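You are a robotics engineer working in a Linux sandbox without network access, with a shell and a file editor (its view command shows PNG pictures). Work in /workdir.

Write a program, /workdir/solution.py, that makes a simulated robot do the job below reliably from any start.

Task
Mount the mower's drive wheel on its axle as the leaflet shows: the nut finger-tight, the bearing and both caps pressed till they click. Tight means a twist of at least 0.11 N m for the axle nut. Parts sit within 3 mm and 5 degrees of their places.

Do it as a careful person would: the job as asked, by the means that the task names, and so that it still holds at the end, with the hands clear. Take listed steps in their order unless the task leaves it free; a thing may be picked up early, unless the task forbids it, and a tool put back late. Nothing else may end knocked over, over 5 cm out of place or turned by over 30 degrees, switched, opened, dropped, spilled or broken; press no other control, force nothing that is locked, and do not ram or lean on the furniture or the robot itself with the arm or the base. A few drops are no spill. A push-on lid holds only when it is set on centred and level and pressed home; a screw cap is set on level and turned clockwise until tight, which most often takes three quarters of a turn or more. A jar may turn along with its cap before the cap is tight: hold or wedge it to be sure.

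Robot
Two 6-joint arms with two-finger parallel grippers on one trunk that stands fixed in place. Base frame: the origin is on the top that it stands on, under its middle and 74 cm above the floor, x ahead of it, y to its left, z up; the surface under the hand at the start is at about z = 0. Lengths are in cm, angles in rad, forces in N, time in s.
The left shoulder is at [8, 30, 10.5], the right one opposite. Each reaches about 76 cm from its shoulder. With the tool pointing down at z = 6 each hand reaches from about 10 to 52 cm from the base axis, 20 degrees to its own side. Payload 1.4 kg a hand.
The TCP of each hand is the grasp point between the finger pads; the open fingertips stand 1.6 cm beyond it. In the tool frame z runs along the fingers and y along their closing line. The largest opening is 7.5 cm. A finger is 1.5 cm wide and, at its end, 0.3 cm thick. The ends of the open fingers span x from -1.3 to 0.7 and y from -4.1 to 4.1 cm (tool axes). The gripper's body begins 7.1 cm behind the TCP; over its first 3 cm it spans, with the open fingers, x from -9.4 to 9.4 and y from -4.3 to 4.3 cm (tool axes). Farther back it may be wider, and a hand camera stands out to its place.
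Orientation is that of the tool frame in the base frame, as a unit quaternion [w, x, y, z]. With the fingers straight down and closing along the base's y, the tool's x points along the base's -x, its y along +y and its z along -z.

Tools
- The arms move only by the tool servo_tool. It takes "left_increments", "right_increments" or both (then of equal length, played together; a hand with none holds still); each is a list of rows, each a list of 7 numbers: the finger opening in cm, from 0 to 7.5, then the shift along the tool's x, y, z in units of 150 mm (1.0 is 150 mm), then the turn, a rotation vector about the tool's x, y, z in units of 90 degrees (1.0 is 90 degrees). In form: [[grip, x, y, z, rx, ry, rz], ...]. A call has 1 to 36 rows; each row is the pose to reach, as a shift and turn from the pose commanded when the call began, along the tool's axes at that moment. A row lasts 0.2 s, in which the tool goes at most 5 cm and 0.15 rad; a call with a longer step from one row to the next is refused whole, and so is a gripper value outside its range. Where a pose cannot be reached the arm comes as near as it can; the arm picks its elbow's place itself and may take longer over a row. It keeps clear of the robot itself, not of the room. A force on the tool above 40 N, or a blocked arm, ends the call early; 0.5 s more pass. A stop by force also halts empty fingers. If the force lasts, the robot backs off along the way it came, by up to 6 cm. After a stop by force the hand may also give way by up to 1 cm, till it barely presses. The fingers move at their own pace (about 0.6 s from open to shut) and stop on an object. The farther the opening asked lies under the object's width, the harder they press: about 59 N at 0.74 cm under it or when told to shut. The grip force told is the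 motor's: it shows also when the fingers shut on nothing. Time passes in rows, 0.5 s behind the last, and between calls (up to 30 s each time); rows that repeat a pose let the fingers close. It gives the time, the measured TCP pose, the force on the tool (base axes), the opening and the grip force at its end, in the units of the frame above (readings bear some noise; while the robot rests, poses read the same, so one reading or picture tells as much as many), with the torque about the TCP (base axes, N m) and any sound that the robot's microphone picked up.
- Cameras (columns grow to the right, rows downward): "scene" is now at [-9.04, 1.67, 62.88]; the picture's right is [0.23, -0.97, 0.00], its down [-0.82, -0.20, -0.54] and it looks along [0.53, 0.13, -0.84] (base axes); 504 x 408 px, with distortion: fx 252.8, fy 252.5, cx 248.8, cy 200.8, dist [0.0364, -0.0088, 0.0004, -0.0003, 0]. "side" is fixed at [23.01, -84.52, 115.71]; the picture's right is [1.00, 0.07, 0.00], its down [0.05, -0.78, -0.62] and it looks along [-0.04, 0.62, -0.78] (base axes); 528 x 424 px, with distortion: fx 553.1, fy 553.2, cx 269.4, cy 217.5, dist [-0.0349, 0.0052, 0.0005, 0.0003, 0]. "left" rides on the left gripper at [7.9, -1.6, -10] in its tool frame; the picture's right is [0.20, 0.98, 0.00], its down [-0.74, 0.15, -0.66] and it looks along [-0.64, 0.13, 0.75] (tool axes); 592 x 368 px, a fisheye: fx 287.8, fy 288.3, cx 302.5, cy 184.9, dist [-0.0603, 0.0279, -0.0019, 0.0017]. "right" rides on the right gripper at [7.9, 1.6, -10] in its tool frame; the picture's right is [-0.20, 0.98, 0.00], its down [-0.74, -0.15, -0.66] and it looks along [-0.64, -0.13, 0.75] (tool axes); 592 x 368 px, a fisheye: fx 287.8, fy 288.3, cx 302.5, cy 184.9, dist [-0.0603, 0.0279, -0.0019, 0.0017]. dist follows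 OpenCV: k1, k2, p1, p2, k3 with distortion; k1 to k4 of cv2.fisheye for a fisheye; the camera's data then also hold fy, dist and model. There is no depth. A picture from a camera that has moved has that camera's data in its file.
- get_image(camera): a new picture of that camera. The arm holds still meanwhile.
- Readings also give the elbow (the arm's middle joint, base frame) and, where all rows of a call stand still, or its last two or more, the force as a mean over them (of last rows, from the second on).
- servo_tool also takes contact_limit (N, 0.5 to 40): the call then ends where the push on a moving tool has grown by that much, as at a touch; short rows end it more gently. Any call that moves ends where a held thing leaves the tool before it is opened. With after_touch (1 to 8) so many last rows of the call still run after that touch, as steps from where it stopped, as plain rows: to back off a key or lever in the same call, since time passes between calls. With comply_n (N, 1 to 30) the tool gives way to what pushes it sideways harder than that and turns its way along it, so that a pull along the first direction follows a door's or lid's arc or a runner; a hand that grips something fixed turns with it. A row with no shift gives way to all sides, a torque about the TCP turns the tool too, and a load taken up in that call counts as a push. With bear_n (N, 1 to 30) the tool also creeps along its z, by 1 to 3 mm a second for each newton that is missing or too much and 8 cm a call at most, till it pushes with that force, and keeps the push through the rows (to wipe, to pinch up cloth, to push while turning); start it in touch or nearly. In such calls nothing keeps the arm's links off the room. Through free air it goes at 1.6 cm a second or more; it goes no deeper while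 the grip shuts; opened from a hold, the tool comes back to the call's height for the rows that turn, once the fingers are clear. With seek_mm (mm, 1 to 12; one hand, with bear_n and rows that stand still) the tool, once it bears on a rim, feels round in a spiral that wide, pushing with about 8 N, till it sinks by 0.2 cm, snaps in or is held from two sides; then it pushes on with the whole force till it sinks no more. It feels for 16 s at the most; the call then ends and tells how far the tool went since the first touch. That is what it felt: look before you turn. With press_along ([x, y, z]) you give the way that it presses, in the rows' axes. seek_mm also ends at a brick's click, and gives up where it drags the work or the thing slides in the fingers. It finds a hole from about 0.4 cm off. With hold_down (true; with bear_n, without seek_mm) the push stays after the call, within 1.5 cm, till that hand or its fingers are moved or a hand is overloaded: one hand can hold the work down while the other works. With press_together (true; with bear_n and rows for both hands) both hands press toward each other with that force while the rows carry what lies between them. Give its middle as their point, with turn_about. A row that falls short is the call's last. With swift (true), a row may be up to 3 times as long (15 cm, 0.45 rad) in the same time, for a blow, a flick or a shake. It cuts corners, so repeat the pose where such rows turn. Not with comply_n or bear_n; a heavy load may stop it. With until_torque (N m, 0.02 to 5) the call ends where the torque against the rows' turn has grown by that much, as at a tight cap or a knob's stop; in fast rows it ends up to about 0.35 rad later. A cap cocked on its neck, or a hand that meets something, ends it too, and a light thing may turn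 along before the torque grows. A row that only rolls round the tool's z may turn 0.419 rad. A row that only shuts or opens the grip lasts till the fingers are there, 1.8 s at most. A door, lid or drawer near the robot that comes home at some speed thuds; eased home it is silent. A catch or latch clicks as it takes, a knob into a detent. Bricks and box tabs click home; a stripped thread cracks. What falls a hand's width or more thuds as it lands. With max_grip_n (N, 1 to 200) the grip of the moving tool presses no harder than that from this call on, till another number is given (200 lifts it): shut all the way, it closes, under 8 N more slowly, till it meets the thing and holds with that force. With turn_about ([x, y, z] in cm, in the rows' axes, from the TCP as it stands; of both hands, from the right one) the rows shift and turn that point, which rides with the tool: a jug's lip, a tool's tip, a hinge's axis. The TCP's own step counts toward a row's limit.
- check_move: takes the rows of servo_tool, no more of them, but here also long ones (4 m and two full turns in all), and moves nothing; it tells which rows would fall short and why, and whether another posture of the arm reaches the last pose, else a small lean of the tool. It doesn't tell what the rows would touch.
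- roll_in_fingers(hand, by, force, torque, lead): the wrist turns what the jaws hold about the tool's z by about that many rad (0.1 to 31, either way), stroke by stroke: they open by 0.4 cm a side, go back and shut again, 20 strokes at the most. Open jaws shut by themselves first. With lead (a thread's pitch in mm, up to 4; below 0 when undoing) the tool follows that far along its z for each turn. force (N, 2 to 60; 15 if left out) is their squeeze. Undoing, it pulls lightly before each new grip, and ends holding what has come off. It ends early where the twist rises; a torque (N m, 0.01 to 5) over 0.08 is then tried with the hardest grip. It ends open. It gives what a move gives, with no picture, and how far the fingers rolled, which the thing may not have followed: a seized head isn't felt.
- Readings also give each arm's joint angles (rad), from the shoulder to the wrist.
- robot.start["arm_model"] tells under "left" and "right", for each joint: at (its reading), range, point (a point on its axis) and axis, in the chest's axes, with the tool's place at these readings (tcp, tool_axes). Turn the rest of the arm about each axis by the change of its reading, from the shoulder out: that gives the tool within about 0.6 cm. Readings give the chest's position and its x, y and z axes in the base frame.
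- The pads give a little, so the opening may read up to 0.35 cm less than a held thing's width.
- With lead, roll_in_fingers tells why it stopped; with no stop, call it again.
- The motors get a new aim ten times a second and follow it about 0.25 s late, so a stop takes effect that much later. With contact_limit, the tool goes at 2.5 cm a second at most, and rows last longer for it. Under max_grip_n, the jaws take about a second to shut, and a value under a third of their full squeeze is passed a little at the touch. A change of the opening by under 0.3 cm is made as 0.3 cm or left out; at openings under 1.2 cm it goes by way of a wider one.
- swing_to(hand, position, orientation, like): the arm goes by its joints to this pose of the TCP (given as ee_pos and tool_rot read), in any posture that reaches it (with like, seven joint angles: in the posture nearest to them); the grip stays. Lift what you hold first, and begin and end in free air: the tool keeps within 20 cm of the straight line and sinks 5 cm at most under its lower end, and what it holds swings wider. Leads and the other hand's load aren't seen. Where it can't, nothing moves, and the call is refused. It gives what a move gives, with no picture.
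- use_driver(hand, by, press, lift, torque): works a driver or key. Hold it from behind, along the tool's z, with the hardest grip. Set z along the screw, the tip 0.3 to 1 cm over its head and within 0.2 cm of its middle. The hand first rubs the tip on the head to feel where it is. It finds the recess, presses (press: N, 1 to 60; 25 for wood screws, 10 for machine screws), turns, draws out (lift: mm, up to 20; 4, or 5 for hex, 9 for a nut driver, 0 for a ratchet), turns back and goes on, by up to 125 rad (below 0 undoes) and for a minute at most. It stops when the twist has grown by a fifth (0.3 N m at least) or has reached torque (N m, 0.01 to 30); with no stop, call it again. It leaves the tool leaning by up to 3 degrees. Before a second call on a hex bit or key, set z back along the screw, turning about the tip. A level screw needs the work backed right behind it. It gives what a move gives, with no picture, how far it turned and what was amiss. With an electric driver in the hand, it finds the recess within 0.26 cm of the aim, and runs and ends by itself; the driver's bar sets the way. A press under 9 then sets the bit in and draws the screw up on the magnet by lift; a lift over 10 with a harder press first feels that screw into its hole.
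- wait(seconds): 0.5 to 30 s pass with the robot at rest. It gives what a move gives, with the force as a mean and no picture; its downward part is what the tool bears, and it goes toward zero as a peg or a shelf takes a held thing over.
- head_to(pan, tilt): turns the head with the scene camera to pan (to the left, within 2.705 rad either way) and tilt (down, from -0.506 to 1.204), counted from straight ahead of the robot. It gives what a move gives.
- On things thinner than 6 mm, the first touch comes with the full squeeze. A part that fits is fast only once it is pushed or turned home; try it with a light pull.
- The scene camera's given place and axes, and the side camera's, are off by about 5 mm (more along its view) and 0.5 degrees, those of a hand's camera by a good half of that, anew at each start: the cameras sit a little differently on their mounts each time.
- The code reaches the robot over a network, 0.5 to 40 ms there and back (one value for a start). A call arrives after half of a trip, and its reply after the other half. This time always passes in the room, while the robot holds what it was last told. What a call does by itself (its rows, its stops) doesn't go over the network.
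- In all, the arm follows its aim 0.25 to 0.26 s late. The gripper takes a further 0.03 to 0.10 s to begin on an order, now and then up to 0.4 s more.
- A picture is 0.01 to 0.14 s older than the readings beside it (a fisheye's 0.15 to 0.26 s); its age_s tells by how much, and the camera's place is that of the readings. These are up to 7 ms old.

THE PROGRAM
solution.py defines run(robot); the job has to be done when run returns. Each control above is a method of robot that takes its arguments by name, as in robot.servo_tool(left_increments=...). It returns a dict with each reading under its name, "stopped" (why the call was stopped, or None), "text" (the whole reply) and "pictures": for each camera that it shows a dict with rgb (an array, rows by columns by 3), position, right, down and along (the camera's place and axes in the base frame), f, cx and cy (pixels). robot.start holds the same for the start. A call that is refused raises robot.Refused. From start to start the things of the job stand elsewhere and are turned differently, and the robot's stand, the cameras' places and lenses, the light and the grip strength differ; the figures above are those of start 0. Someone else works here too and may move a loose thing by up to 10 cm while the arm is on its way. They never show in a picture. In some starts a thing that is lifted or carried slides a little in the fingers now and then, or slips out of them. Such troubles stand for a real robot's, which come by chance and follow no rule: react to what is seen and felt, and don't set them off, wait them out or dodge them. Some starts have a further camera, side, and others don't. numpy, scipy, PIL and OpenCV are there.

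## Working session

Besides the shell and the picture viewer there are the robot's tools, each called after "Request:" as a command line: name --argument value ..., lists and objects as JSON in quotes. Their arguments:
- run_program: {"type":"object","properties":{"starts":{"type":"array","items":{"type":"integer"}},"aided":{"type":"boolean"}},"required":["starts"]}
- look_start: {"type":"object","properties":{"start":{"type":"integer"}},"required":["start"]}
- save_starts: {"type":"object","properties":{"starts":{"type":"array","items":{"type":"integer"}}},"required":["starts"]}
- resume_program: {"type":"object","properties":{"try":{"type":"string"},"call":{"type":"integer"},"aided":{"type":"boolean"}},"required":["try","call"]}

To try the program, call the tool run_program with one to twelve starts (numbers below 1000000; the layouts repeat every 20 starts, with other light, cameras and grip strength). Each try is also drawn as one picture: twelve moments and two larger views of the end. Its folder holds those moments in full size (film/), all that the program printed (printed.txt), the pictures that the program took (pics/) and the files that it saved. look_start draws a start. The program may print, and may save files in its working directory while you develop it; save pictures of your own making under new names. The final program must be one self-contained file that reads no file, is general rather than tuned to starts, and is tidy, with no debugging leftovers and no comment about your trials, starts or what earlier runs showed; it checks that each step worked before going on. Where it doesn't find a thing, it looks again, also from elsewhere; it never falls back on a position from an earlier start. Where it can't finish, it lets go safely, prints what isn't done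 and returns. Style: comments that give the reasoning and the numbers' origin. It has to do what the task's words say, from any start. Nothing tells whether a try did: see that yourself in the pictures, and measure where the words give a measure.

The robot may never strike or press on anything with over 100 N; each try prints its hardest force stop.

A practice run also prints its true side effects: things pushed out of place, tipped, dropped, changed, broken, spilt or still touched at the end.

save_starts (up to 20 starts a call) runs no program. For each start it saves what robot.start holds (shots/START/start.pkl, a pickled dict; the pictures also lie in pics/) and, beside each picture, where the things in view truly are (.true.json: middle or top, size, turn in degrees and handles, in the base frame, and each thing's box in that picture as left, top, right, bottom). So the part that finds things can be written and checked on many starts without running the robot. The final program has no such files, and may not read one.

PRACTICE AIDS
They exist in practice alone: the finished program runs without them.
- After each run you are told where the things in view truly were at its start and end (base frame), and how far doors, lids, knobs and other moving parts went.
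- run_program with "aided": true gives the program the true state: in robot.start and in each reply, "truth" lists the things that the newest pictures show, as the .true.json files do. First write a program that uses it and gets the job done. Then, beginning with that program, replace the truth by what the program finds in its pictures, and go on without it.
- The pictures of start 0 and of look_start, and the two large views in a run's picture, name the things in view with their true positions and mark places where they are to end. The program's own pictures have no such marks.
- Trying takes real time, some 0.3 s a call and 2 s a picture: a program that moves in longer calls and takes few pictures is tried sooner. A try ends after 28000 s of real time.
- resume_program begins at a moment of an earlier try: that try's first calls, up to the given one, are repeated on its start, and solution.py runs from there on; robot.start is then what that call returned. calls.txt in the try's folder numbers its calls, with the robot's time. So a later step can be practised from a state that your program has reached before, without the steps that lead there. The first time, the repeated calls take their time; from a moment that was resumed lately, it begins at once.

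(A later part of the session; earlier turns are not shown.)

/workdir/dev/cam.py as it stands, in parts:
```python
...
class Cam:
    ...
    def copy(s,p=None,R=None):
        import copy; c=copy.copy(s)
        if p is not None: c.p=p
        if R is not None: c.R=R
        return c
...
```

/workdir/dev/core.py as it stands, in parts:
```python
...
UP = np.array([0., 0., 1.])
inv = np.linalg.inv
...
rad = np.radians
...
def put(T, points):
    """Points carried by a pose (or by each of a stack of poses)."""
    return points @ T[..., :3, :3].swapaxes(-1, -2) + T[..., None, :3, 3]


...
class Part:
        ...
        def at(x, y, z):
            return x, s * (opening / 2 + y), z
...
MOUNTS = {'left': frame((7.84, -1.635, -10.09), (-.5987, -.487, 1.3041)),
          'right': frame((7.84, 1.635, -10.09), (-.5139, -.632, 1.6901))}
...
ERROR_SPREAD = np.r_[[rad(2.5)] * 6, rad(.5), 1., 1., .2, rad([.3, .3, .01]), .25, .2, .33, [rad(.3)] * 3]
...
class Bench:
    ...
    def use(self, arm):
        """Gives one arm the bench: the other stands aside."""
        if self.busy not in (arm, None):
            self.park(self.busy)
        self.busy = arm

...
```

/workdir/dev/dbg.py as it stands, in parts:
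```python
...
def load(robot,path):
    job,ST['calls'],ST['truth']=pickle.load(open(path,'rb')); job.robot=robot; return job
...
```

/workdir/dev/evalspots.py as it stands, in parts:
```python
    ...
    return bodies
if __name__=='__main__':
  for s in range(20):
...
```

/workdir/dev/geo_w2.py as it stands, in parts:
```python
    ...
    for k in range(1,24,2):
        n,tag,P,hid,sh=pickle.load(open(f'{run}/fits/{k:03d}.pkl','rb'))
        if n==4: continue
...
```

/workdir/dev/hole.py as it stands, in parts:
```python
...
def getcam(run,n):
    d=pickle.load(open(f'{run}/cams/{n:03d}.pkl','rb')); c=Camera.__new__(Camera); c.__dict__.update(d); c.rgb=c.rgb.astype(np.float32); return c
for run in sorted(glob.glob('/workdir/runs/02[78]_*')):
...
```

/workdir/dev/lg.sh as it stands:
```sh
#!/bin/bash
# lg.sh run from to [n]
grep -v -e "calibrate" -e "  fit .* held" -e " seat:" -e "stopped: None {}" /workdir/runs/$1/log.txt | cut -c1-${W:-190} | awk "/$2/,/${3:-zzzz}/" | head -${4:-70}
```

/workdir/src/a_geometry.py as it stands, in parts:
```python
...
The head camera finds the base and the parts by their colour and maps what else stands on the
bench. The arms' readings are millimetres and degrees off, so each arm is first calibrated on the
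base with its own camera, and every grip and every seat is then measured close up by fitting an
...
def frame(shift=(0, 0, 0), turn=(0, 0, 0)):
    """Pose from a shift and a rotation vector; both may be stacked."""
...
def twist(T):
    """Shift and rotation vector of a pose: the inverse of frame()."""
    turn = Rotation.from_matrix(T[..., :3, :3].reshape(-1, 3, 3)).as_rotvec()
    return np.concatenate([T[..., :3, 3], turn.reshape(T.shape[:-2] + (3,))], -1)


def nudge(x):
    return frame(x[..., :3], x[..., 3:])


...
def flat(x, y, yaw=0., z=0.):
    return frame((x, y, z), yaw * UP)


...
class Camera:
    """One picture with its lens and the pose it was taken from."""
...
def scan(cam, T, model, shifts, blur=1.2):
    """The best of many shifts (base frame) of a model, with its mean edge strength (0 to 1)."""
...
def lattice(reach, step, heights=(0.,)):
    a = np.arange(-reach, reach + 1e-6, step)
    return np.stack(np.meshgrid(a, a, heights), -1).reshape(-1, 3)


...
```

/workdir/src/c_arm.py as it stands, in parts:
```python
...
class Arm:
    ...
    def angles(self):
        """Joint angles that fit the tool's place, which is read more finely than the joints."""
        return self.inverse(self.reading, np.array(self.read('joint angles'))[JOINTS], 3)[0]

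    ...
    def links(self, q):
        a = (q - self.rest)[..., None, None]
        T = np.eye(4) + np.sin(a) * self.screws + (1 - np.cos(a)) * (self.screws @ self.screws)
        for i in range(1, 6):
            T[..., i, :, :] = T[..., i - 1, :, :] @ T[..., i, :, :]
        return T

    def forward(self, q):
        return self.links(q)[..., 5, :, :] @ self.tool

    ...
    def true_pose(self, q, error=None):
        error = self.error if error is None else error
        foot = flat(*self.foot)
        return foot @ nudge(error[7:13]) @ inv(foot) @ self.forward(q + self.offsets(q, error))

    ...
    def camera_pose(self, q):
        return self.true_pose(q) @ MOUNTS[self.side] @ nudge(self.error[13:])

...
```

View /tmp/m.png

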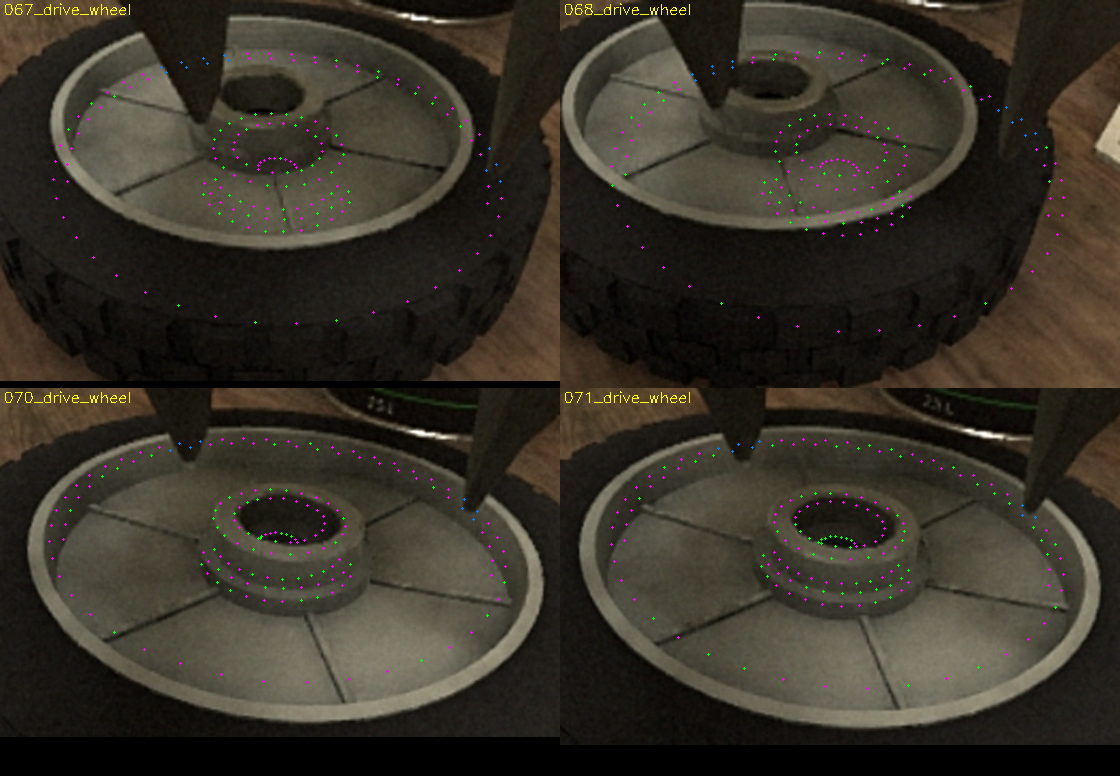

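```bash
cd /workdir; grep -e calibrate -e " fit " runs/032_start9/log.txt | grep -v -e fingers -e "seat" | cut -c1-230 | head -70
```

```text
[18 27s]   fit 1 pic 6 board: share 0.99 seen 1.00 [ 34.76  10.66   0.     0.01  -0.02 -45.26]
[21 37s]   fit 2 pic 9 base: share 0.86 seen 1.00 [ 34.02   9.86  -0.21  -0.89   1.11 -45.07]
[21 37s] calibrate right [0.  0.6] dq [ 0.11  0.72 -0.64 -1.18  1.16  0.03  0.  ] foot [ 0.22  0.44 -0.  ] [-0.03 -0.01] mount [ 0.15 -0.15 -0.54] [0.05 0.15 0.24] last [34.757 10.663 -0.789]
[23 40s]   fit 4 pic 10 base: share 0.86 seen 1.00 [ 34.7   10.81   0.17   0.03  -0.03 -45.27]
[23 40s] calibrate right [1.3 0.4 1.3 0.5] dq [ 0.46  0.07  0.24 -1.42  1.57  0.38 -0.1 ] foot [ 0.42  0.57 -0.04] [0.1  0.18] mount [ 0.15 -0.15 -0.53] [0.08 0.18 0.27] last [34.756 10.663 -0.791]
[25 43s]   fit 6 pic 11 base: share 0.87 seen 1.00 [ 34.55  10.82   0.28   0.27  -0.02 -45.01]
[25 43s] calibrate right [3.9 0.6 1.7 0.4 3.  0.9] dq [-0.19 -0.41  0.99 -1.49  0.82 -0.1   0.33] foot [ 0.6   0.81 -0.08] [-0.12 -0.28] mount [ 0.16 -0.17 -0.52] [0.04 0.17 0.3 ] last [34.756 10.663 -0.79 ]
[27 46s]   fit 8 pic 12 base: share 0.91 seen 0.74 [ 34.68  10.58   0.03  -0.03   0.68 -45.32]
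[27 46s] calibrate right [3.5 0.5 2.1 0.4 3.3 0.8 2.5 0.9] dq [ 0.02 -0.47  0.82 -1.35  0.88  0.31  0.29] foot [ 0.72  0.73 -0.15] [-0.3  -0.38] mount [ 0.14 -0.17 -0.53] [0.03 0.27 0.31] last [34.756 10.663 -0.792]
[29 50s]   fit 10 pic 13 base: share 0.87 seen 0.76 [ 34.56  10.63  -0.1   -0.27   0.03 -45.22]
[29 50s] calibrate right [3.6 0.4 2.4 0.6 3.2 0.8 2.4 0.8 2.6 0.7] dq [ 0.24 -0.24 -0.12 -0.61  0.84  0.74  0.32] foot [ 0.86  0.61 -0.39] [-0.39 -0.44] mount [ 0.14 -0.18 -0.54] [-0.02  0.26  0.33] last [34.755 10.663 -0.795]
[31 53s]   fit 12 pic 14 base: share 0.79 seen 0.95 [ 34.66  10.69  -0.08  -0.26  -0.3  -45.37]
[31 53s] calibrate right [4.1 0.5 2.3 0.5 2.9 0.8 3.  0.9 2.3 0.9 3.  1.2] dq [ 0.1  -0.36 -0.04 -0.64  0.73  0.58  0.3 ] foot [ 0.85  0.65 -0.4 ] [-0.4  -0.44] mount [ 0.14 -0.18 -0.54] [0.02 0.24 0.33] last [34.755 10.663 -0.795
[34 62s]   fit 14 pic 15 base: share 0.96 seen 0.90 [ 34.14   8.9   -0.02  -0.96  -2.82 -47.66]
[34 62s] calibrate left [5.3 1. ] dq [-1.96  0.6  -0.18  1.69  0.44  0.42  0.  ] foot [ 0.75 -0.04  0.03] [-0.    0.02] mount [ 0.04  0.06 -0.1 ] [ 0.02  0.03 -0.01] last [34.755 10.665 -0.791]
[36 65s]   fit 16 pic 16 base: share 0.91 seen 0.88 [ 35.11  10.56   0.34   0.45  -1.15 -44.64]
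[36 65s] calibrate left [2.4 0.3 2.5 0.3] dq [-0.58  0.22 -0.08  2.62  0.1   2.34 -0.57] foot [ 1.88  0.62 -0.12] [ 0.34 -0.19] mount [ 0.05  0.08 -0.14] [ 0.06  0.07 -0.06] last [34.754 10.663 -0.777]
[38 68s]   fit 18 pic 17 base: share 0.94 seen 0.98 [ 34.63  10.87   0.01   0.02   0.08 -44.34]
[38 68s] calibrate left [1.9 0.8 3.5 0.7 3.  1. ] dq [-0.7  -0.09 -0.12  2.98 -0.14  2.01 -0.43] foot [ 2.05  0.46 -0.32] [ 0.43 -0.22] mount [ 0.03  0.08 -0.13] [ 0.03  0.22 -0.05] last [34.753 10.663 -0.778]
[40 72s]   fit 20 pic 18 base: share 0.93 seen 0.88 [ 34.78  10.56   0.06  -0.13  -0.13 -44.77]
[40 72s] calibrate left [1.3 0.5 3.6 0.5 3.5 0.8 1.2 0.4] dq [-0.7  -0.2   0.26  2.8  -0.32  2.22 -0.26] foot [ 2.2   0.55 -0.27] [ 0.62 -0.41] mount [ 0.04  0.08 -0.14] [ 0.03  0.13 -0.05] last [34.753 10.663 -0.777]
[42 76s]   fit 22 pic 19 base: share 0.82 seen 0.61 [ 34.79  10.76  -0.13  -0.24  -0.34 -44.1 ]
[42 76s] calibrate left [2.  0.4 3.3 0.4 3.5 0.8 2.5 0.3 3.3 0.4] dq [-0.82  0.22 -0.43  3.15 -0.25  1.96 -0.37] foot [ 2.04  0.5  -0.32] [ 0.57 -0.39] mount [ 0.04  0.07 -0.14] [ 0.02  0.12 -0.05] last [34.753 10.663 -0.778]
[44 80s]   fit 24 pic 20 base: share 0.96 seen 0.58 [ 34.84  10.76  -0.03  -0.18  -0.09 -44.52]
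[44 80s] calibrate left [2.5 0.5 3.4 0.5 3.2 0.9 3.1 0.5 3.  0.5 2.3 0.8] dq [-0.78  0.03 -0.23  3.14 -0.24  1.91 -0.27] foot [ 2.09  0.43 -0.32] [ 0.58 -0.36] mount [ 0.03  0.07 -0.14] [ 0.04  0.18 -0.06] last [34.753 10.663 -0.7
[47 94s]   fit 26 pic 21 pinion cap: share 0.89 seen 1.00 [24.57 14.75 -0.38  0.02  0.01  0.  ]
[47 94s] calibrate left [0.6 3.5 0.6 3.4 0.9 3.3 0.5 2.6 0.5 2.3 0.9 3.7] dq [-0.75  0.34 -0.5   3.15 -0.26  1.93 -0.35] foot [ 2.03  0.51 -0.27] [ 0.57 -0.4 ] mount [ 0.03  0.06 -0.14] [ 0.04  0.19 -0.06] last [24.494 14.609  0.0
[52 99s]   fit 27 pic 22 pinion cap: share 0.87 seen 1.00 [24.64 14.8  -0.23  0.02  0.02  0.09]
[52 99s] calibrate left [3.8 0.7 3.5 0.9 3.6 0.6 2.4 0.6 2.4 1.  3.6 3.1] dq [-0.75  0.61 -0.65  3.1  -0.24  1.95 -0.42] foot [ 1.95  0.55 -0.2 ] [ 0.52 -0.43] mount [ 0.03  0.06 -0.15] [ 0.04  0.19 -0.06] last [24.54  14.677  0.0
[56 103s]   fit 28 pic 23 held pinion cap: share 1.00 seen 0.50 [24.61 14.76 -0.09 -0.16  0.11  0.07]
[58 105s]   fit 29 pic 24 held pinion cap: share 1.00 seen 0.50 [24.5  14.84  2.6   0.14  0.63 -0.  ]
[61 109s]   fit 30 pic 25 held pinion cap: share 0.84 seen 0.50 [ 32.77  26.85   2.52   0.13  -0.3  -59.94]
[70 126s]   fit 31 pic 26 dust shield: share 0.86 seen 0.93 [ 27.72 -15.75  -0.2    0.25  -0.33  11.2 ]
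[70 126s] calibrate right [0.6 2.5 0.6 3.1 0.8 3.4 0.8 2.4 0.8 3.3 1.1 2. ] dq [ 0.04  0.26 -0.68 -0.56  0.7   0.59  0.08] foot [ 0.71  0.48 -0.26] [-0.46 -0.49] mount [ 0.12 -0.19 -0.55] [0.   0.29 0.33] last [ 27.763 -15.799   0
[75 131s]   fit 32 pic 27 dust shield: share 0.71 seen 0.92 [ 27.84 -15.68  -0.09   0.07  -0.14  11.27]
[75 131s] calibrate right [3.  0.7 3.2 0.8 3.6 0.7 2.5 0.7 3.4 1.1 1.9 2. ] dq [ 0.03  0.42 -0.54 -0.8   0.68  0.61  0.04] foot [ 0.69  0.43 -0.1 ] [-0.47 -0.53] mount [ 0.12 -0.19 -0.55] [-0.01  0.31  0.34] last [ 27.773 -15.783 
[82 138s]   fit 33 pic 28 held dust shield: share 0.63 seen 0.84 [ 27.81 -15.83  -0.06  -0.02   0.09  11.03]
[84 140s]   fit 34 pic 29 held dust shield: share 0.54 seen 0.84 [ 27.62 -16.04   2.52  -0.35   1.07  10.72]
[87 144s]   fit 35 pic 30 held dust shield: share 0.70 seen 0.85 [ 14.81  -0.32   2.52  -0.4   -0.06 -40.92]
[96 162s]   fit 36 pic 31 dust shield: share 0.81 seen 0.93 [ 14.81  -0.75   0.2   -0.62  -0.02 -40.13]
[96 162s] calibrate left [0.7 3.2 0.9 3.  0.6 2.4 0.6 2.5 1.  3.6 3.  1.2] dq [-0.84  1.2  -0.68  3.09 -0.49  1.86 -0.36] foot [ 2.06  0.56 -0.2 ] [ 0.45 -1.  ] mount [ 0.03  0.06 -0.14] [ 0.03  0.21 -0.06] last [14.861 -0.664 -0.
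[99 168s]   fit 37 pic 32 dust shield: share 0.95 seen 0.91 [ 14.97  -0.71   0.04   0.49   0.11 -37.37]
[99 168s] calibrate left [3.2 1.  2.8 0.6 2.6 0.5 2.6 0.8 3.7 3.2 1.4 2.3] dq [-0.87  1.03 -0.6   3.06 -0.51  1.84 -0.31] foot [ 2.06  0.56 -0.23] [ 0.5  -0.96] mount [ 0.03  0.07 -0.14] [ 0.07  0.2  -0.06] last [14.98  -0.7   -0.
[105 178s]   fit 38 pic 33 dust shield: share 0.73 seen 0.87 [ 14.83  -0.82  -0.    -0.49   0.27 -36.63]
[105 178s] calibrate left [1.1 2.9 0.8 2.6 0.8 2.4 1.  3.7 3.1 0.9 3.1 2.9] dq [-0.9   1.14 -0.27  2.86 -0.48  1.75 -0.22] foot [ 2.12  0.47 -0.16] [ 0.34 -1.14] mount [ 0.03  0.07 -0.15] [ 0.1   0.2  -0.06] last [14.959 -0.722 -0
[109 182s]   fit 39 pic 34 held dust shield: share 0.74 seen 0.84 [ 14.98  -0.78   0.01  -0.3    0.05 -38.63]
[111 184s]   fit 40 pic 35 held dust shield: share 0.65 seen 0.84 [ 15.08  -0.54   2.4    0.55   0.54 -36.68]
[113 188s]   fit 41 pic 36 held dust shield: share 0.70 seen 0.84 [ 34.76  10.67  11.09   0.19  -0.61 -44.95]
[117 193s]   fit 43 pic 37 held dust shield: share 0.70 seen 0.84 [ 34.78  10.63   9.42   0.2   -0.35 -44.67]
[133 219s]   fit 47 pic 39 pinion gear: share 0.99 seen 1.00 [41.48 20.5  -0.04 -0.01 -0.06  2.97]
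[133 219s] calibrate left [2.9 0.8 2.6 0.8 2.3 1.  3.7 3.1 0.9 3.1 2.9 0.5] dq [-0.9   1.12 -0.26  2.86 -0.49  1.75 -0.22] foot [ 2.13  0.47 -0.16] [ 0.36 -1.13] mount [ 0.03  0.07 -0.15] [ 0.1   0.2  -0.06] last [41.475 20.491  0
[138 224s]   fit 48 pic 40 pinion gear: share 0.99 seen 1.00 [41.5  20.58 -0.01 -0.13 -0.15  2.98]
[138 224s] calibrate left [0.8 2.6 0.8 2.3 1.  3.7 3.1 0.9 3.1 2.9 1.2 1.3] dq [-0.9   1.11 -0.27  2.88 -0.48  1.75 -0.22] foot [ 2.13  0.47 -0.17] [ 0.36 -1.13] mount [ 0.03  0.07 -0.15] [ 0.09  0.2  -0.06] last [41.482 20.532  0
[142 228s]   fit 49 pic 41 held pinion gear: share 0.98 seen 0.59 [41.45 20.48  0.11 -0.13 -0.    2.61]
[144 230s]   fit 50 pic 42 held pinion gear: share 0.98 seen 0.59 [41.23 20.49  2.34 -0.34  1.07  2.78]
[146 235s]   fit 51 pic 43 held pinion gear: share 0.94 seen 0.59 [ 38.38   7.36   6.9    0.07  -0.53 -84.27]
[150 239s]   fit 53 pic 44 held pinion gear: share 0.92 seen 0.59 [ 38.4    7.     5.65   0.3   -0.11 -84.76]
[162 255s]   fit 57 pic 46 pinion cap: share 1.00 seen 1.00 [ 33.07  26.95  -0.18   0.02  -0.01 -59.92]
[162 255s] calibrate left [2.5 0.8 2.3 1.  3.6 3.  0.7 3.2 3.  1.1 1.3 2. ] dq [-0.9   1.15 -0.33  2.88 -0.51  1.74 -0.21] foot [ 2.11  0.49 -0.15] [ 0.41 -1.12] mount [ 0.03  0.07 -0.15] [ 0.1   0.2  -0.06] last [33.    26.944 -1
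[167 259s]   fit 58 pic 47 pinion cap: share 0.97 seen 1.00 [ 33.07  26.95  -0.11   0.04  -0.01 -59.85]
[167 259s] calibrate left [0.8 2.2 1.  3.5 2.8 0.7 3.2 3.  1.1 1.3 1.8 1.4] dq [-0.92  1.16 -0.33  2.84 -0.53  1.73 -0.2 ] foot [ 2.09  0.51 -0.12] [ 0.45 -1.11] mount [ 0.03  0.07 -0.15] [ 0.1   0.2  -0.06] last [33.016 26.955 -1
[170 263s]   fit 59 pic 48 held pinion cap: share 0.89 seen 0.47 [ 33.09  27.03   0.    -0.09   0.04 -59.72]
[172 265s]   fit 60 pic 49 held pinion cap: share 1.00 seen 0.47 [ 32.82  27.     2.45  -0.35   0.93 -59.85]
[174 269s]   fit 61 pic 50 held pinion cap: share 0.72 seen 0.47 [  38.44    7.39    6.4    -0.04    0.94 -103.86]
[178 273s]   fit 63 pic 51 held pinion cap: share 0.89 seen 0.47 [  38.44    7.      5.43    0.18    0.45 -104.67]
[194 296s]   fit 67 pic 53 drive wheel: share 0.34 seen 0.93 [66.13 25.28  0.04  0.2  -0.3  -0.  ]
[213 323s]   fit 68 pic 61 drive wheel: share 0.29 seen 0.93 [65.91 23.45  0.03  0.26  0.12  0.  ]
[236 356s]   fit 69 pic 70 drive wheel: share 0.29 seen 0.96 [ 49.44 -11.69   0.03  -0.12   0.54   0.  ]
[246 370s]   fit 70 pic 73 drive wheel: share 0.31 seen 0.95 [70.09 27.16  0.12 -0.21 -0.04 -0.  ]
[275 416s]   fit 71 pic 84 drive wheel: share 0.40 seen 0.95 [70.49 27.08 -0.1   0.35 -0.44 -0.  ]
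```

```bash
cd /workdir; for r in 027_start3 028_start0 028_start1 028_start9 028_start12 032_start12 032_start2 032_start4 032_start5 032_start6; do echo $r; for s in left right; do grep "calibrate $s" runs/$r/log.txt | tail -1 | cut -c1-230; done; done
```

```text
027_start3
[546 1028s] calibrate left [3.7 4.6 1.5 1.2 1.9 2.  0.9 1.7 1.1 2.  0.9 1.1] dq [-0.72  0.11 -0.09 -0.48 -2.05  3.7   0.44] foot [-0.21  0.57 -0.29] [ 0.25 -0.81] mount [ 0.31 -0.13 -0.39] [-0.13  0.23  0.18] last [15.17   2.621  
[522 986s] calibrate right [3.8 0.8 3.3 0.5 3.6 0.6 2.1 0.9 1.  0.9 1.1 1.3] dq [ 0.6   1.07 -0.82  0.59  1.3  -1.94  0.06] foot [ 0.36  0.43 -0.27] [-0.06 -1.3 ] mount [ 0.06 -0.23  0.41] [0.07 0.07 0.03] last [ 37.752 -27.52    
028_start0
[496 967s] calibrate left [0.8 1.6 1.5 1.2 1.8 2.2 3.3 3.3 1.1 1.1 1.6 1.7] dq [-0.86  0.11 -0.85 -0.35 -1.21 -2.28  0.3 ] foot [ 0.99 -0.06 -0.41] [ 0.25 -0.46] mount [-0.02 -0.08  0.34] [0.21 0.34 0.17] last [13.47  -3.97   0.00
[350 566s] calibrate right [2.2 0.7 5.2 0.6 2.6 0.5 2.1 0.7 5.2 4.2 1.2 1.4] dq [-1.08  1.04 -0.17  2.56 -0.36  0.15 -0.05] foot [ 2.17  0.45 -0.46] [-0.19 -1.37] mount [-0.15 -0.12  0.08] [-0.06 -0.09 -0.06] last [ 31.347 -35.816
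028_start1
[413 806s] calibrate left [1.7 1.3 3.1 3.2 1.9 2.3 1.1 0.8 1.7 1.4 2.  2.6] dq [-0.99  0.73 -0.75  1.34 -1.3  -2.86  0.25] foot [ 0.61 -0.19 -0.35] [ 0.08 -0.84] mount [-0.15  0.29 -0.07] [-0.22  0.16  0.05] last [18.251  5.37   0
[391 768s] calibrate right [2.  0.8 2.6 0.8 4.  0.7 4.3 0.7 1.6 0.7 1.4 1.3] dq [ 0.28  0.18 -0.28  0.18  1.11  3.31 -0.03] foot [ 0.41 -0.07 -0.14] [-0.56 -0.48] mount [ 0.03  0.03 -0.42] [0.26 0.   0.15] last [49.331 -6.067  0.0
028_start9
[254 392s] calibrate left [1.4 1.4 1.9 1.9 1.7 1.6 1.4 1.9 0.8 0.5 1.2 1.3] dq [-0.69  1.49 -0.38  3.13 -0.46  2.07  0.26] foot [ 2.31  0.48 -0.25] [ 0.09 -1.35] mount [ 0.03  0.06 -0.15] [ 0.04  0.21 -0.07] last [ 12.414 -19.984 
[69 125s] calibrate right [3.4 0.7 2.8 1.  2.8 0.6 2.5 0.9 2.8 1.3 2.9 1.8] dq [-0.04  0.67 -0.68 -0.63  0.46  0.52  0.01] foot [ 0.76  0.47 -0.2 ] [-0.25 -0.78] mount [ 0.14 -0.19 -0.54] [-0.01  0.24  0.33] last [ 27.762 -15.725 
028_start12
[30 50s] calibrate left [3.6 0.5 2.4 0.5 1.2 0.8 3.6 0.7 2.2 0.5 3.  0.5] dq [-1.11 -0.4   0.09  0.77 -1.67 -1.27  0.19] foot [-0.33  0.2  -0.38] [ 0.21 -0.24] mount [-0.16 -0.11  0.01] [0.06 0.26 0.11] last [ 31.368 -13.608   0.0
[401 598s] calibrate right [2.  1.6 1.  1.2 2.5 2.2 1.3 1.2 1.5 1.1 1.5 0.8] dq [ 0.38  0.56 -0.61 -2.   -1.14  2.36  0.21] foot [-0.81 -0.2  -0.18] [ 0.14 -0.87] mount [ 0.08 -0.21 -0.38] [0.14 0.28 0.05] last [ 32.986 -33.029  -
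032_start12
[30 50s] calibrate left [3.1 0.5 1.8 0.5 1.  0.7 3.4 0.6 2.2 0.5 3.1 0.6] dq [-1.12 -0.45  0.06  0.84 -1.58 -1.28  0.17] foot [-0.37  0.15 -0.44] [ 0.16 -0.18] mount [-0.16 -0.11  0.01] [0.05 0.27 0.11] last [ 31.362 -13.609   0.0
[458 847s] calibrate right [1.6 1.5 0.8 1.4 2.9 2.3 2.6 2.2 2.3 3.5 0.9 0.5] dq [ 0.43  0.3  -0.56 -1.82 -1.05  2.37  0.65] foot [-0.75 -0.15 -0.32] [ 0.13 -0.79] mount [ 0.07 -0.18 -0.38] [0.23 0.33 0.03] last [ 33.289 -35.898   
032_start2
[378 721s] calibrate left [1.8 2.  3.5 1.7 2.2 2.7 1.3 1.6 2.8 1.8 2.7 2.3] dq [ 0.56  0.37 -0.98 -2.39  4.31 -3.52  0.37] foot [-0.32  0.05 -0.38] [-0.41 -0.73] mount [ 0.11 -0.22 -0.08] [-0.24  0.01  0.33] last [20.024  3.458 -0
[31 60s] calibrate right [3.9 1.3 2.7 1.5] dq [-5.86 -8.65  8.5   3.08 -0.45 -4.83  0.  ] foot [ 0.32  1.7  -0.06] [0.19 0.18] mount [0.08 0.   0.07] [0.02 0.   0.02] last [32.342 36.976  0.026]
032_start4
[429 821s] calibrate left [0.9 0.6 2.8 2.6 2.5 3.1 2.2 2.5 0.8 2.  1.5 1.4] dq [-0.31  0.69 -0.37  5.29 -0.17 -3.14  0.34] foot [ 3.2   0.34 -0.73] [ 0.23 -0.93] mount [-0.23  0.19 -0.59] [-0.14  0.28  0.29] last [18.615  5.264  1
[403 780s] calibrate right [1.6 1.  5.6 0.7 4.8 0.7 1.3 0.8 1.5 1.8 1.9 1.4] dq [-1.88  0.69 -1.01  2.29 -4.7   2.4  -0.1 ] foot [ 0.96 -0.2  -0.1 ] [-0.79 -0.22] mount [-0.08 -0.35  0.36] [0.27 0.1  0.11] last [ 36.804 -23.984   
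032_start5
[456 848s] calibrate left [1.4 1.3 1.6 1.9 4.  5.3 1.  0.7 1.2 1.3 1.6 0.7] dq [-0.1   0.81 -1.   -1.4  -0.9  -1.49  0.4 ] foot [-1.32 -0.27 -0.3 ] [ 0.15 -0.97] mount [ 0.29  0.11 -0.13] [-0.35  0.1  -0.  ] last [11.922 -5.871  0
[127 218s] calibrate right [0.9 0.7 3.2 0.7 2.  0.8 2.1 0.6 2.5 2.8 0.6 0.6] dq [ 0.81  0.04  0.03  0.39  0.79 -2.1   0.2 ] foot [ 0.21 -0.18 -0.55] [-0.17 -1.2 ] mount [-0.24  0.19  0.18] [ 0.16  0.24 -0.18] last [ 41.438 -23.223
032_start6
[437 834s] calibrate left [3.1 2.4 0.7 2.1 2.  1.5 1.3 1.8 1.3 0.8 1.3 0.8] dq [-0.83  0.63 -1.11 -0.59 -1.86  0.84  0.  ] foot [ 0.83  0.41 -0.34] [ 0.25 -0.62] mount [ 0.06 -0.62  0.25] [ 0.05  0.08 -0.01] last [15.342  5.226  1
[412 794s] calibrate right [4.5 0.6 3.1 0.8 2.  1.  2.8 3.5 1.2 0.8 2.  1.3] dq [-1.01  0.07 -0.09  0.82 -0.85 -0.8   0.  ] foot [ 1.26  0.51 -0.21] [-0.49 -0.51] mount [0.02 0.29 0.37] [0.13 0.02 0.3 ] last [ 41.398 -23.636   0.0
```

```bash
cd /workdir; cat > dev/sag.py <<'E'
import sys,glob,pickle; sys.path.insert(0,'/workdir/dev')
from dbg import *
D=[]
for run in sorted(glob.glob('/workdir/runs/02[78]_*')+glob.glob('/workdir/runs/032_*')):
    V={'left':{},'right':{}}; A={}
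    for f in sorted(glob.glob(run+'/state_*.pkl'),key=os.path.getmtime):
        job=pickle.load(open(f,'rb'))[0]
        for arm in job.arms:
            A[arm.side]=arm
            for v in arm.views:
                p=v[1]; key=None if p is None else tuple(np.round(p.guess,5))
                V[arm.side][(tuple(np.round(v[0],6)),key)]=(v[0],key,v[2],v[3],v[4],None if p is None else (p.guess,p.spread,p.at,p.z))
    for s in V:
        if len(V[s])>=12:
            a=A[s]; a.job=None; a.views=[]; D.append((run[-11:],a,list(V[s].values())))
pickle.dump(D,open('/workdir/dev/views.pkl','wb'))
for r,a,v in D:
    q=np.array([x[0] for x in v]); print(r,a.side,len(v),'q1',q[:,1].min().round(2),q[:,1].max().round(2))
E
python3 dev/sag.py
```

```text
/027_start3 left 37 q1 -0.28 0.94
/027_start3 right 16 q1 -0.04 0.51
/028_start0 left 30 q1 -0.43 0.98
/028_start0 right 16 q1 -0.16 0.6
/028_start1 left 28 q1 -0.42 0.73
/028_start1 right 12 q1 0.02 0.51
028_start12 left 12 q1 0.05 0.56
028_start12 right 24 q1 -0.51 0.38
/028_start9 left 24 q1 -0.13 0.92
/028_start9 right 14 q1 -0.0 0.49
032_start12 left 12 q1 0.06 0.55
032_start12 right 28 q1 -0.5 0.41
/032_start2 left 26 q1 -0.43 0.66
/032_start4 left 24 q1 -0.42 0.93
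/032_start4 right 14 q1 0.01 0.5
/032_start5 left 29 q1 -0.41 0.87
/032_start5 right 16 q1 0.05 0.65
/032_start6 left 24 q1 -0.27 0.8
/032_start6 right 16 q1 -0.02 0.55
/032_start9 left 21 q1 -0.13 0.43
/032_start9 right 14 q1 -0.02 0.5
```

```bash
cd /workdir; cat > dev/sag2.py <<'E'
import sys,glob,pickle; sys.path.insert(0,'/workdir/dev')
from dbg import *
D=pickle.load(open('/workdir/dev/views.pkl','rb'))
def levers(arm,q):
    L=arm.links(q); ax=(L[...,:3,:3]@arm.axes[...,None])[...,0]; pt=put(L,arm.points[:,None])[...,0,:]
    com=put(L[:,5]@arm.tool,np.array([[-3.,0,-10]]))[:,0]
    def lev(p,i): return -np.cross(ax[:,i],p-pt[:,i])[:,2]/30
    return dict(a=(1,lev(pt[:,2],1)),b=(1,lev(com,1)),c=(2,lev(com,2)),d=(3,lev(com,3)),e=(4,lev(com,4)),f=(5,lev(com,5)),s=(1,q[:,1]-.4))
def solve(arm,V,terms,mean=None,sp=rad(2),tilt=.3,loss='soft_l1',use=None):
    V=[v for i,v in enumerate(V) if use is None or use[i]]
    q=np.array([v[0] for v in V]); keys=list(dict.fromkeys(v[1] for v in V if v[1])); info={v[1]:v[5] for v in V}
    idx=np.array([keys.index(v[1]) if v[1] else 0 for v in V]); fing=np.array([v[1] is None for v in V])[:,None,None]
    seen,sl,ms=(np.array([v[k] for v in V]) for k in (2,3,4)); lv=levers(arm,q); n=19; m=len(terms)
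    es=ERROR_SPREAD.copy(); es[6]=1e-6; es[10:12]=rad(tilt)
    guess=np.concatenate([np.zeros(n),np.zeros(m) if mean is None else mean]+[info[k][0] for k in keys]); spread=np.concatenate([es,np.full(m,sp)]+[info[k][1] for k in keys])
    def res(x):
        qq=q.copy()
        for t,c in zip(terms,x[n:n+m]): qq[:,lv[t][0]]+=c*lv[t][1]
        tools=arm.true_pose(qq,x[:n]); at=x[n+m:].reshape(-1,3)
        th=np.where(fing,tools,frame(np.c_[at[:,:2],0*at[:,0]],at[:,2:]*UP)[idx])
        off=twist(seen@inv(tools@MOUNTS[arm.side]@nudge(x[13:n]))@th)
        return np.r_[((sl@off[...,None])[...,0]+ms).ravel(),(x-guess)/spread]
    x0=np.concatenate([arm.error,guess[n:n+m]]+[info[k][2] for k in keys]); x0[6]=0
    r=least_squares(res,x0,x_scale=spread,loss=loss,f_scale=2.5,max_nfev=25)
    return r
if __name__=='__main__':
    for terms in sys.argv[1:]:
        terms=terms.strip('-'); tot=0; X=[]
        for name,arm,V in D:
            r=solve(arm,V,terms); tot+=r.cost
            if len(V)>20: X.append(np.r_[np.degrees(r.x[19:19+len(terms)]),np.degrees(r.x[10:12])*[np.sign(arm.foot[1]),1],r.x[7],r.x[9],np.degrees(r.x[1:4])])
        X=np.array(X); print(terms,'cost',round(tot),'\n mean',X.mean(0).round(2),'\n std ',X.std(0).round(2),flush=True)
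E
python3 dev/sag2.py s- -  b ab bc bcd abcd abcdef
```

```text
s cost 1071 
 mean [ 0.25  0.1  -0.87  0.6  -0.33  0.64 -0.65  0.32] 
 std  [0.21 0.23 0.21 1.38 0.15 0.39 0.35 2.35]
 cost 1109 
 mean [ 0.11 -0.9   0.49 -0.28  0.93 -0.88  0.25] 
 std  [0.23 0.21 1.41 0.14 0.34 0.34 2.37]
b cost 1050 
 mean [ 0.38  0.1  -0.86  0.62 -0.33  0.11 -0.55  0.28] 
 std  [0.16 0.24 0.22 1.4  0.14 0.45 0.34 2.37]
ab cost 1025 
 mean [-0.66  0.97  0.1  -0.86  0.57 -0.29 -0.27 -0.56  0.18] 
 std  [0.49 0.44 0.23 0.22 1.38 0.14 0.47 0.35 2.34]
bc cost 983 
 mean [ 0.32  1.09  0.09 -0.86  0.54 -0.15  0.28 -1.17 -0.14] 
 std  [0.18 0.5  0.23 0.22 1.39 0.12 0.52 0.3  2.25]
bcd cost 942 
 mean [ 0.45  0.03  1.44  0.09 -0.86  0.59 -0.06  0.02  0.07 -0.34] 
 std  [0.19 0.48 0.51 0.23 0.22 1.39 0.09 0.54 0.6  2.21]
abcd cost 934 
 mean [ 0.78 -0.28  0.7   1.28  0.09 -0.87  0.6  -0.02  0.6  -0.37 -0.43] 
 std  [0.47 0.34 0.38 0.47 0.23 0.22 1.39 0.1  0.46 0.44 2.24]
abcdef cost 919 
 mean [ 0.8  -0.28  0.7   1.28  0.53  0.21  0.09 -0.87  0.62 -0.02  0.58 -0.34 -0.43] 
 std  [0.44 0.32 0.38 0.42 1.28 0.15 0.23 0.21 1.36 0.1  0.51 0.42 2.25]
```

```bash
cd /workdir; cat > dev/sag3.py <<'E'
from sag2 import *
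for label,f in (('all',lambda v:True),('base only',lambda v:v[1] is None or v[5][1][0]<.1),('parts only',lambda v:v[1] is None or v[5][1][0]>.1)):
    X=[];tot=0
    for name,arm,V in D:
        use=[f(v) for v in V]
        if len(V)>20:
            r=solve(arm,V,'bcd',tilt=3,use=use); tot+=r.cost
            X.append(np.r_[np.degrees(r.x[19:22]),np.degrees(r.x[10:12])*[np.sign(arm.foot[1]),1],r.x[7],r.x[9],np.degrees(r.x[1:4])])
    X=np.array(X); print(label,round(tot)); print(X.round(2) if label=='all' else ''); print(' mean',X.mean(0).round(2),'\n std ',X.std(0).round(2),flush=True)
E
cd dev; python3 sag3.py
```

```text
all 558
[[ 0.6  -0.78  2.25  0.16 -0.98 -0.19  0.   -0.45  1.26 -1.11]
 [ 0.27  0.27  0.61  0.25 -0.47  0.93 -0.18 -0.17 -0.61 -0.9 ]
 [ 0.46  0.55  1.58  0.1  -0.91  0.62  0.04  0.09 -0.09  0.36]
 [ 0.44 -0.6   1.62 -0.14 -0.84 -0.77 -0.04 -0.08  0.36 -2.33]
 [ 0.1   0.61  0.85  0.11 -1.33  2.19 -0.08  1.44 -0.71  2.68]
 [ 0.46 -0.26  1.33 -0.15 -0.87 -0.81 -0.07 -0.12  0.08 -2.39]
 [ 0.73 -0.28  1.5  -0.44 -0.67 -0.27 -0.1  -0.7   0.14 -3.03]
 [ 0.56 -0.03  2.42  0.26 -0.97  3.2  -0.18 -0.12  1.12  3.94]
 [ 0.45 -0.14  1.43  0.14 -0.99 -1.37 -0.03  0.31 -0.29 -2.01]
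 [ 0.15  0.07  1.    0.25 -0.71  0.88 -0.13  0.4  -0.5  -1.09]
 [ 0.57  0.9   1.2   0.41 -1.2   2.18  0.14  0.28  0.02  2.08]]
 mean [ 0.44  0.03  1.44  0.09 -0.9   0.6  -0.06  0.08  0.07 -0.35] 
 std  [0.18 0.49 0.52 0.23 0.23 1.39 0.09 0.53 0.62 2.2 ]
base only 199

 mean [ 0.45 -0.35  1.66  0.4  -0.2   0.51 -0.09 -0.88  0.44 -0.27] 
 std  [0.14 0.3  0.39 0.41 0.3  1.4  0.05 0.46 0.5  2.09]
parts only 318

 mean [ 0.52  0.46  0.85  0.06 -0.9   0.56  0.01 -0.01 -0.12 -0.41] 
 std  [0.36 0.69 1.09 0.25 0.28 1.19 0.06 0.58 0.7  2.26]
```

```bash
cd /workdir; cat > dev/sag4.py <<'E'
from sag2 import *
def getcam(run,n):
    d=pickle.load(open(f'{run}/cams/{n:03d}.pkl','rb')); c=Camera.__new__(Camera); c.__dict__.update(d); c.rgb=c.rgb.astype(np.float32); return c
run='/workdir/runs/032_start9'
name,arm,V=[d for d in D if d[0].endswith('032_start9') and d[1].side=='left'][0]
S=[1,1,1,57.3,57.3,57.3]
obs=[]
for k in (67,68,70,71):
    n,tag,rel,hid,share=pickle.load(open(f'{run}/fits/{k:03d}.pkl','rb')); cam=getcam(run,n); cam.hidden=hid.astype(np.uint8)
    cam.pose=arm.camera_pose(cam.angles)
    T=flat(66.5,25.5); T=scan(cam,T,WHEEL.edges(cam.eye(T)),lattice(5,.2,np.arange(-1,3,.25)),2)[1]
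    fit=Fit(cam,WHEEL.edges,T,np.r_[2,2,2,rad([4,4,.01])],(8,6,4,3,2,1.5))
    rel=inv(cam.pose)@fit.pose; obs.append((cam.angles,rel))
    print(k,round(fit.share,2),'calibrated',(twist(fit.pose)*S).round(2),'raw',(twist(arm.forward(cam.angles)@MOUNTS['left']@rel)*S).round(2),cam.angles.round(2))
import sag2
for terms,mean,sp,tilt in (('s',None,rad(.5),.3),('bcd',None,rad(2),3),('bcd',rad([.44,.1,1.4]),rad(.2),3),('abcd',rad([.78,-.28,.7,1.28]),rad(.2),3)):
    r=solve(arm,V,terms,mean,sp,tilt); x=r.x
    for q,rel in obs[1:3]:
        qq=q[None].copy(); lv=levers(arm,qq)
        for t,c in zip(terms,x[19:]): qq[:,lv[t][0]]+=c*lv[t][1]
        print(terms,(twist(arm.true_pose(qq,x[:19])[0]@MOUNTS['left']@nudge(x[13:19])@rel)*S).round(2))
E
cd dev; python3 sag4.py
```

```text
Traceback (most recent call last):
  File "/workdir/dev/sag4.py", line 11, in <module>
    T=flat(66.5,25.5); T=scan(cam,T,WHEEL.edges(cam.eye(T)),lattice(5,.2,np.arange(-1,3,.25)),2)[1]
                         ~~~~^^^^^^^^^^^^^^^^^^^^^^^^^^^^^^^^^^^^^^^^^^^^^^^^^^^^^^^^^^^^^^^^^^^
  File "/workdir/dev/core.py", line 228, in scan
    step = sample(smooth, uv - .5 * normal) - sample(smooth, uv + .5 * normal)
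           ~~~~~~^^^^^^^^^^^^^^^^^^^^^^^^^^
  File "/workdir/dev/core.py", line 145, in sample
    return cv2.remap(image, uv[..., 0], uv[..., 1], how, borderMode=cv2.BORDER_REPLICATE)
           ~~~~~~~~~^^^^^^^^^^^^^^^^^^^^^^^^^^^^^^^^^^^^^^^^^^^^^^^^^^^^^^^^^^^^^^^^^^^^^
cv2.error: OpenCV(4.12.0) /io/opencv/modules/imgproc/src/imgwarp.cpp:1713: error: (-215:Assertion failed) dst.cols < SHRT_MAX && dst.rows < SHRT_MAX && src.cols < SHRT_MAX && src.rows < SHRT_MAX in function 'remap'
```

```bash
cd /workdir/dev; sed -i 's/lattice(5,.2,np.arange(-1,3,.25))/lattice(4,.2,np.arange(-1,3,.25))/' sag4.py; python3 sag4.py
```

```text
67 0.8 calibrated [67.87 26.39  0.85  0.52 -1.09  0.  ] raw [67.63 24.86  1.34  0.71 -3.71 -2.46] [0.17 0.97 0.52 1.18 1.63 0.11]
68 0.82 calibrated [68.   26.52  0.94  0.54 -1.13  0.  ] raw [67.76 24.99  1.43  0.72 -3.76 -2.46] [0.17 1.   0.47 1.2  1.63 0.11]
70 0.91 calibrated [68.27 26.54  1.24  0.56 -1.39  0.  ] raw [67.89 25.25  1.64  1.15 -3.97 -2.28] [0.11 1.09 0.36 1.09 1.62 0.05]
71 0.88 calibrated [68.31 26.54  1.26  0.6  -1.48  0.  ] raw [67.95 25.25  1.66  1.18 -4.07 -2.28] [0.11 1.1  0.33 1.11 1.62 0.06]
s [68.   26.52  0.94  0.54 -1.13 -0.  ]
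s [68.27 26.54  1.24  0.56 -1.39 -0.  ]
bcd [67.87 26.51  0.45  0.61 -0.36  0.03]
bcd [68.11 26.53  0.65  0.61 -0.43  0.03]
bcd [67.88 26.5   0.56  0.61 -0.46  0.02]
bcd [68.12 26.52  0.79  0.62 -0.56  0.02]
abcd [67.89 26.49  0.62  0.61 -0.49  0.02]
abcd [68.13 26.51  0.86  0.62 -0.6   0.01]
```

```bash
cd /workdir; dev/lg.sh 032_start12 "saved before_drive" "saved before_wheel_b" 100; grep -B8 -A8 "held thing left" runs/032_start12/log.txt | grep -v calib | cut -c1-200 | head -60
```

```text
[190 293s] == saved before_drive_wheel at call 190 real 312
[191 293s] choose drive wheel 7 right True lean 16
[191 293s]   travel right 28 [[31.4, -13.6, 13.5], [22.3, 5.3, 9.1], [22.3, 5.3, 9.1]]
[193 296s]   fit 62 pic 57 drive wheel: share 0.97 seen 0.92 [21.99  5.72  0.06  0.46  0.06 -0.  ]
[194 296s] choose drive wheel 7 right True lean 16
[194 296s]   travel right 2 [[21.8, 5.3, 7.8]]
[197 300s]   settled 1 [ 0.05  0.06  0.11  0.09  0.13 -0.02] lag [ 2.5  3.9  4.9 -4.6  2.3  2.1]
[198 300s]   fit 63 pic 58 drive wheel: share 0.92 seen 0.92 [22.03  5.72  0.03  0.27  0.14 -0.48]
[200 303s]   settled 1 [-0.04  0.03 -0.02  0.   -0.12  0.02] lag [ 2.1  3.5 10.5 -7.9  2.5  7. ]
[202 304s]   load moved [ 0.01  0.05 -0.03  0.21  0.14  0.  ] opening 4.06
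[204 306s]   load moved [ 0.01  0.03 -0.    0.54 -0.16  0.  ] opening 4.06
[204 306s]   travel right 42 [[19.9, 1.0, 15.5], [30.9, -13.8, 19.0], [30.9, -13.8, 14.8]]
[206 311s]   load moved [ 0.02 -0.02 -0.64 -0.34 -0.15 -0.  ] opening 4.03
[206 311s]   seat moved [ 0.02  0.05 -0.01 -0.   -0.    0.01] 4
[207 312s]   lower 6.35 at [-0.43 -0.54  5.17 -2.69  0.85 -0.13] F [0.9, 0.8, -4.4]
[208 313s]   lower 5.90 at [-0.21 -0.15  5.51 -1.14  0.62 -0.1 ] F [2.1, 2.3, -3.4]
[209 314s]   lower 5.55 at [-0.1  -0.14  5.5  -0.32  0.31 -0.17] F [2.7, 2.3, -2.2]
[210 314s]   load moved [-0.   -0.    0.   -0.03 -0.02 -0.  ] opening 4.03
[210 314s]   seat moved [ 0.08  0.04  0.01 -0.03  0.02  0.1 ] 4
[211 315s]   lower 5.25 at [ 0.06 -0.12  5.26 -0.22  0.07  0.18] F [3.7, 4.2, -3.2]
[212 316s]   lower 5.00 at [ 0.05 -0.07  4.98 -0.06  0.08  0.2 ] F [2.4, 1.5, -2.4]
[213 317s]   lower 4.55 at [-0.02 -0.15  4.52 -0.06  0.08  0.2 ] F [3.0, 2.3, -2.9]
[214 318s]   lower 3.55 at [ 0.02 -0.12  4.5   0.77 -0.4   0.24] F [1.0, 2.4, 3.0]
[215 322s]   rub 0.3 0.00 at [-0.04 -0.07  4.5   1.29 -0.36 -0.04] F [-0.9, 0.1, 0.4]
[217 328s]   rub 0.5 0.00 at [-0.08 -0.04  4.5   1.5   0.02  0.15] F [0.2, -1.0, 1.1]
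[219 336s]   rub 0.75 0.00 at [-0.06 -0.05  4.52  1.43 -0.06  0.13] F [0.3, 0.0, 2.1]
[219 336s] TROUBLE drive wheel the drive wheel does not slide on
[221 339s]   travel right 0 [[30.9, -13.8, 15.5]]
[223 340s]   load moved [ 0.    0.    0.    0.04 -0.   -0.  ] opening 4.03
[223 340s]   seat moved [ 0.  0.  0.  0.  0. -0.] 0
[224 342s]   lower 6.35 at [-0.29 -0.53  5.86 -1.4   0.81  0.02] F [0.4, -0.4, -1.9]
[225 343s]   lower 5.90 at [-0.11 -0.25  5.52 -0.9   0.67 -0.06] F [-0.5, 0.4, -3.4]
[226 344s]   lower 5.55 at [ 0.03 -0.09  5.27 -0.72  0.21 -0.22] F [2.7, 0.6, -1.6]
[227 344s]   load moved [ 0.    0.   -0.    0.01  0.   -0.  ] opening 4.03
[227 344s]   seat moved [ 0.09  0.11 -0.01 -0.    0.02  0.11] 4
[228 345s]   lower 5.25 at [-0.01 -0.16  4.99 -0.88  0.35 -0.11] F [2.5, 1.4, -1.8]
[229 346s]   lower 5.00 at [ 0.06 -0.04  4.83 -0.4   0.17  0.06] F [3.6, 0.9, -2.7]
[230 347s]   lower 4.55 at [ 0.03 -0.06  4.5   0.09 -0.14  0.06] F [3.4, 1.5, -2.7]
[231 348s]   lower 3.55 at [ 0.1   0.1   3.55  0.43 -0.31  0.1 ] F [2.8, 1.4, -2.5]
[232 351s]   lower -0.60 at [ 0.22  0.36  0.01  1.41 -0.76  0.02] F [0.6, 0.2, -2.5]
[234 355s]   travel right 4 [[31.4, -13.6, 13.5]]
[236 357s]   seat moved [-0.13 -0.09 -0.03  0.03  0.16 -0.03] 37
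[236 357s]   fit 75 pic 65 seated drive wheel: share 0.85 seen 0.94 [ 31.31 -13.61   2.63   0.07   0.51   0.49]
[236 357s]   seated [ 0.07  0.09 -0.04  0.04  0.34 -0.  ]
[236 357s] == saved before_wheel_bearing at call 236 real 374
[288 425s]   fit 87 pic 74 axle nut: share 0.92 seen 1.00 [ 16.48 -60.84   0.09  -0.11   0.02  27.18]
[290 428s]   settled 1 [ 0.01 -0.05  0.01  0.04  0.25  0.15] lag [ 4.1 14.3  0.2 -1.2  3.8 -3.9]
[292 429s]   load moved [0.04 0.12 0.05 0.03 0.08 0.44] opening 1.63
[292 429s]   fit 88 pic 75 held axle nut: share 0.79 seen 0.60 [ 16.34 -60.71   0.1   -0.12   0.06  27.17]
[294 432s]   load moved [-0.01  0.01  0.    0.05  0.04  0.21] opening 1.63
[294 432s]   fit 89 pic 76 held axle nut: share 0.76 seen 0.60 [ 16.21 -60.43   2.48   0.99   0.23  27.36]
[294 432s]   travel right 70 [[16.4, -60.7, 4.9], [28.6, -15.3, 15.5], [31.3, -13.5, 12.5]]
[295 434s]    call servo_tool {} stopped: stopped in row 7 (right hand): the held thing left the tool; the commanded pose is now the measured one {}
[295 434s] TROUBLE axle nut the right arm was stopped: stopped in row 7 (right hand): the held thing left the tool; the commanded pose is now the measured one
[298 438s]   travel right 55 [[24.3, -55.3, 8.0], [31.4, -13.6, 13.5], [31.4, -13.6, 13.5]]
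[300 442s]   seat moved [-0.05  0.09 -0.05  0.1   0.07 -0.  ] 114
[300 442s]   fit 90 pic 77 seat: share 0.93 seen 0.73 [ 31.31 -13.52   2.65   0.1    0.07   0.5 ]
[300 442s]   fit 91 pic 77 seated axle nut: share 0.38 seen 1.00 [ 31.07 -13.61   7.4    0.12   0.07  38.54]
[300 442s]   seated [-0.25 -0.08  0.08  0.    0.03 38.05]
[302 444s]    call head_to {'pan': 0, 'tilt': 0.95} stopped: None {}
[303 444s] believe axle nut [ 21.2 -56.8] 0.98
[304 444s] choose axle nut 6 right True lean 0
```

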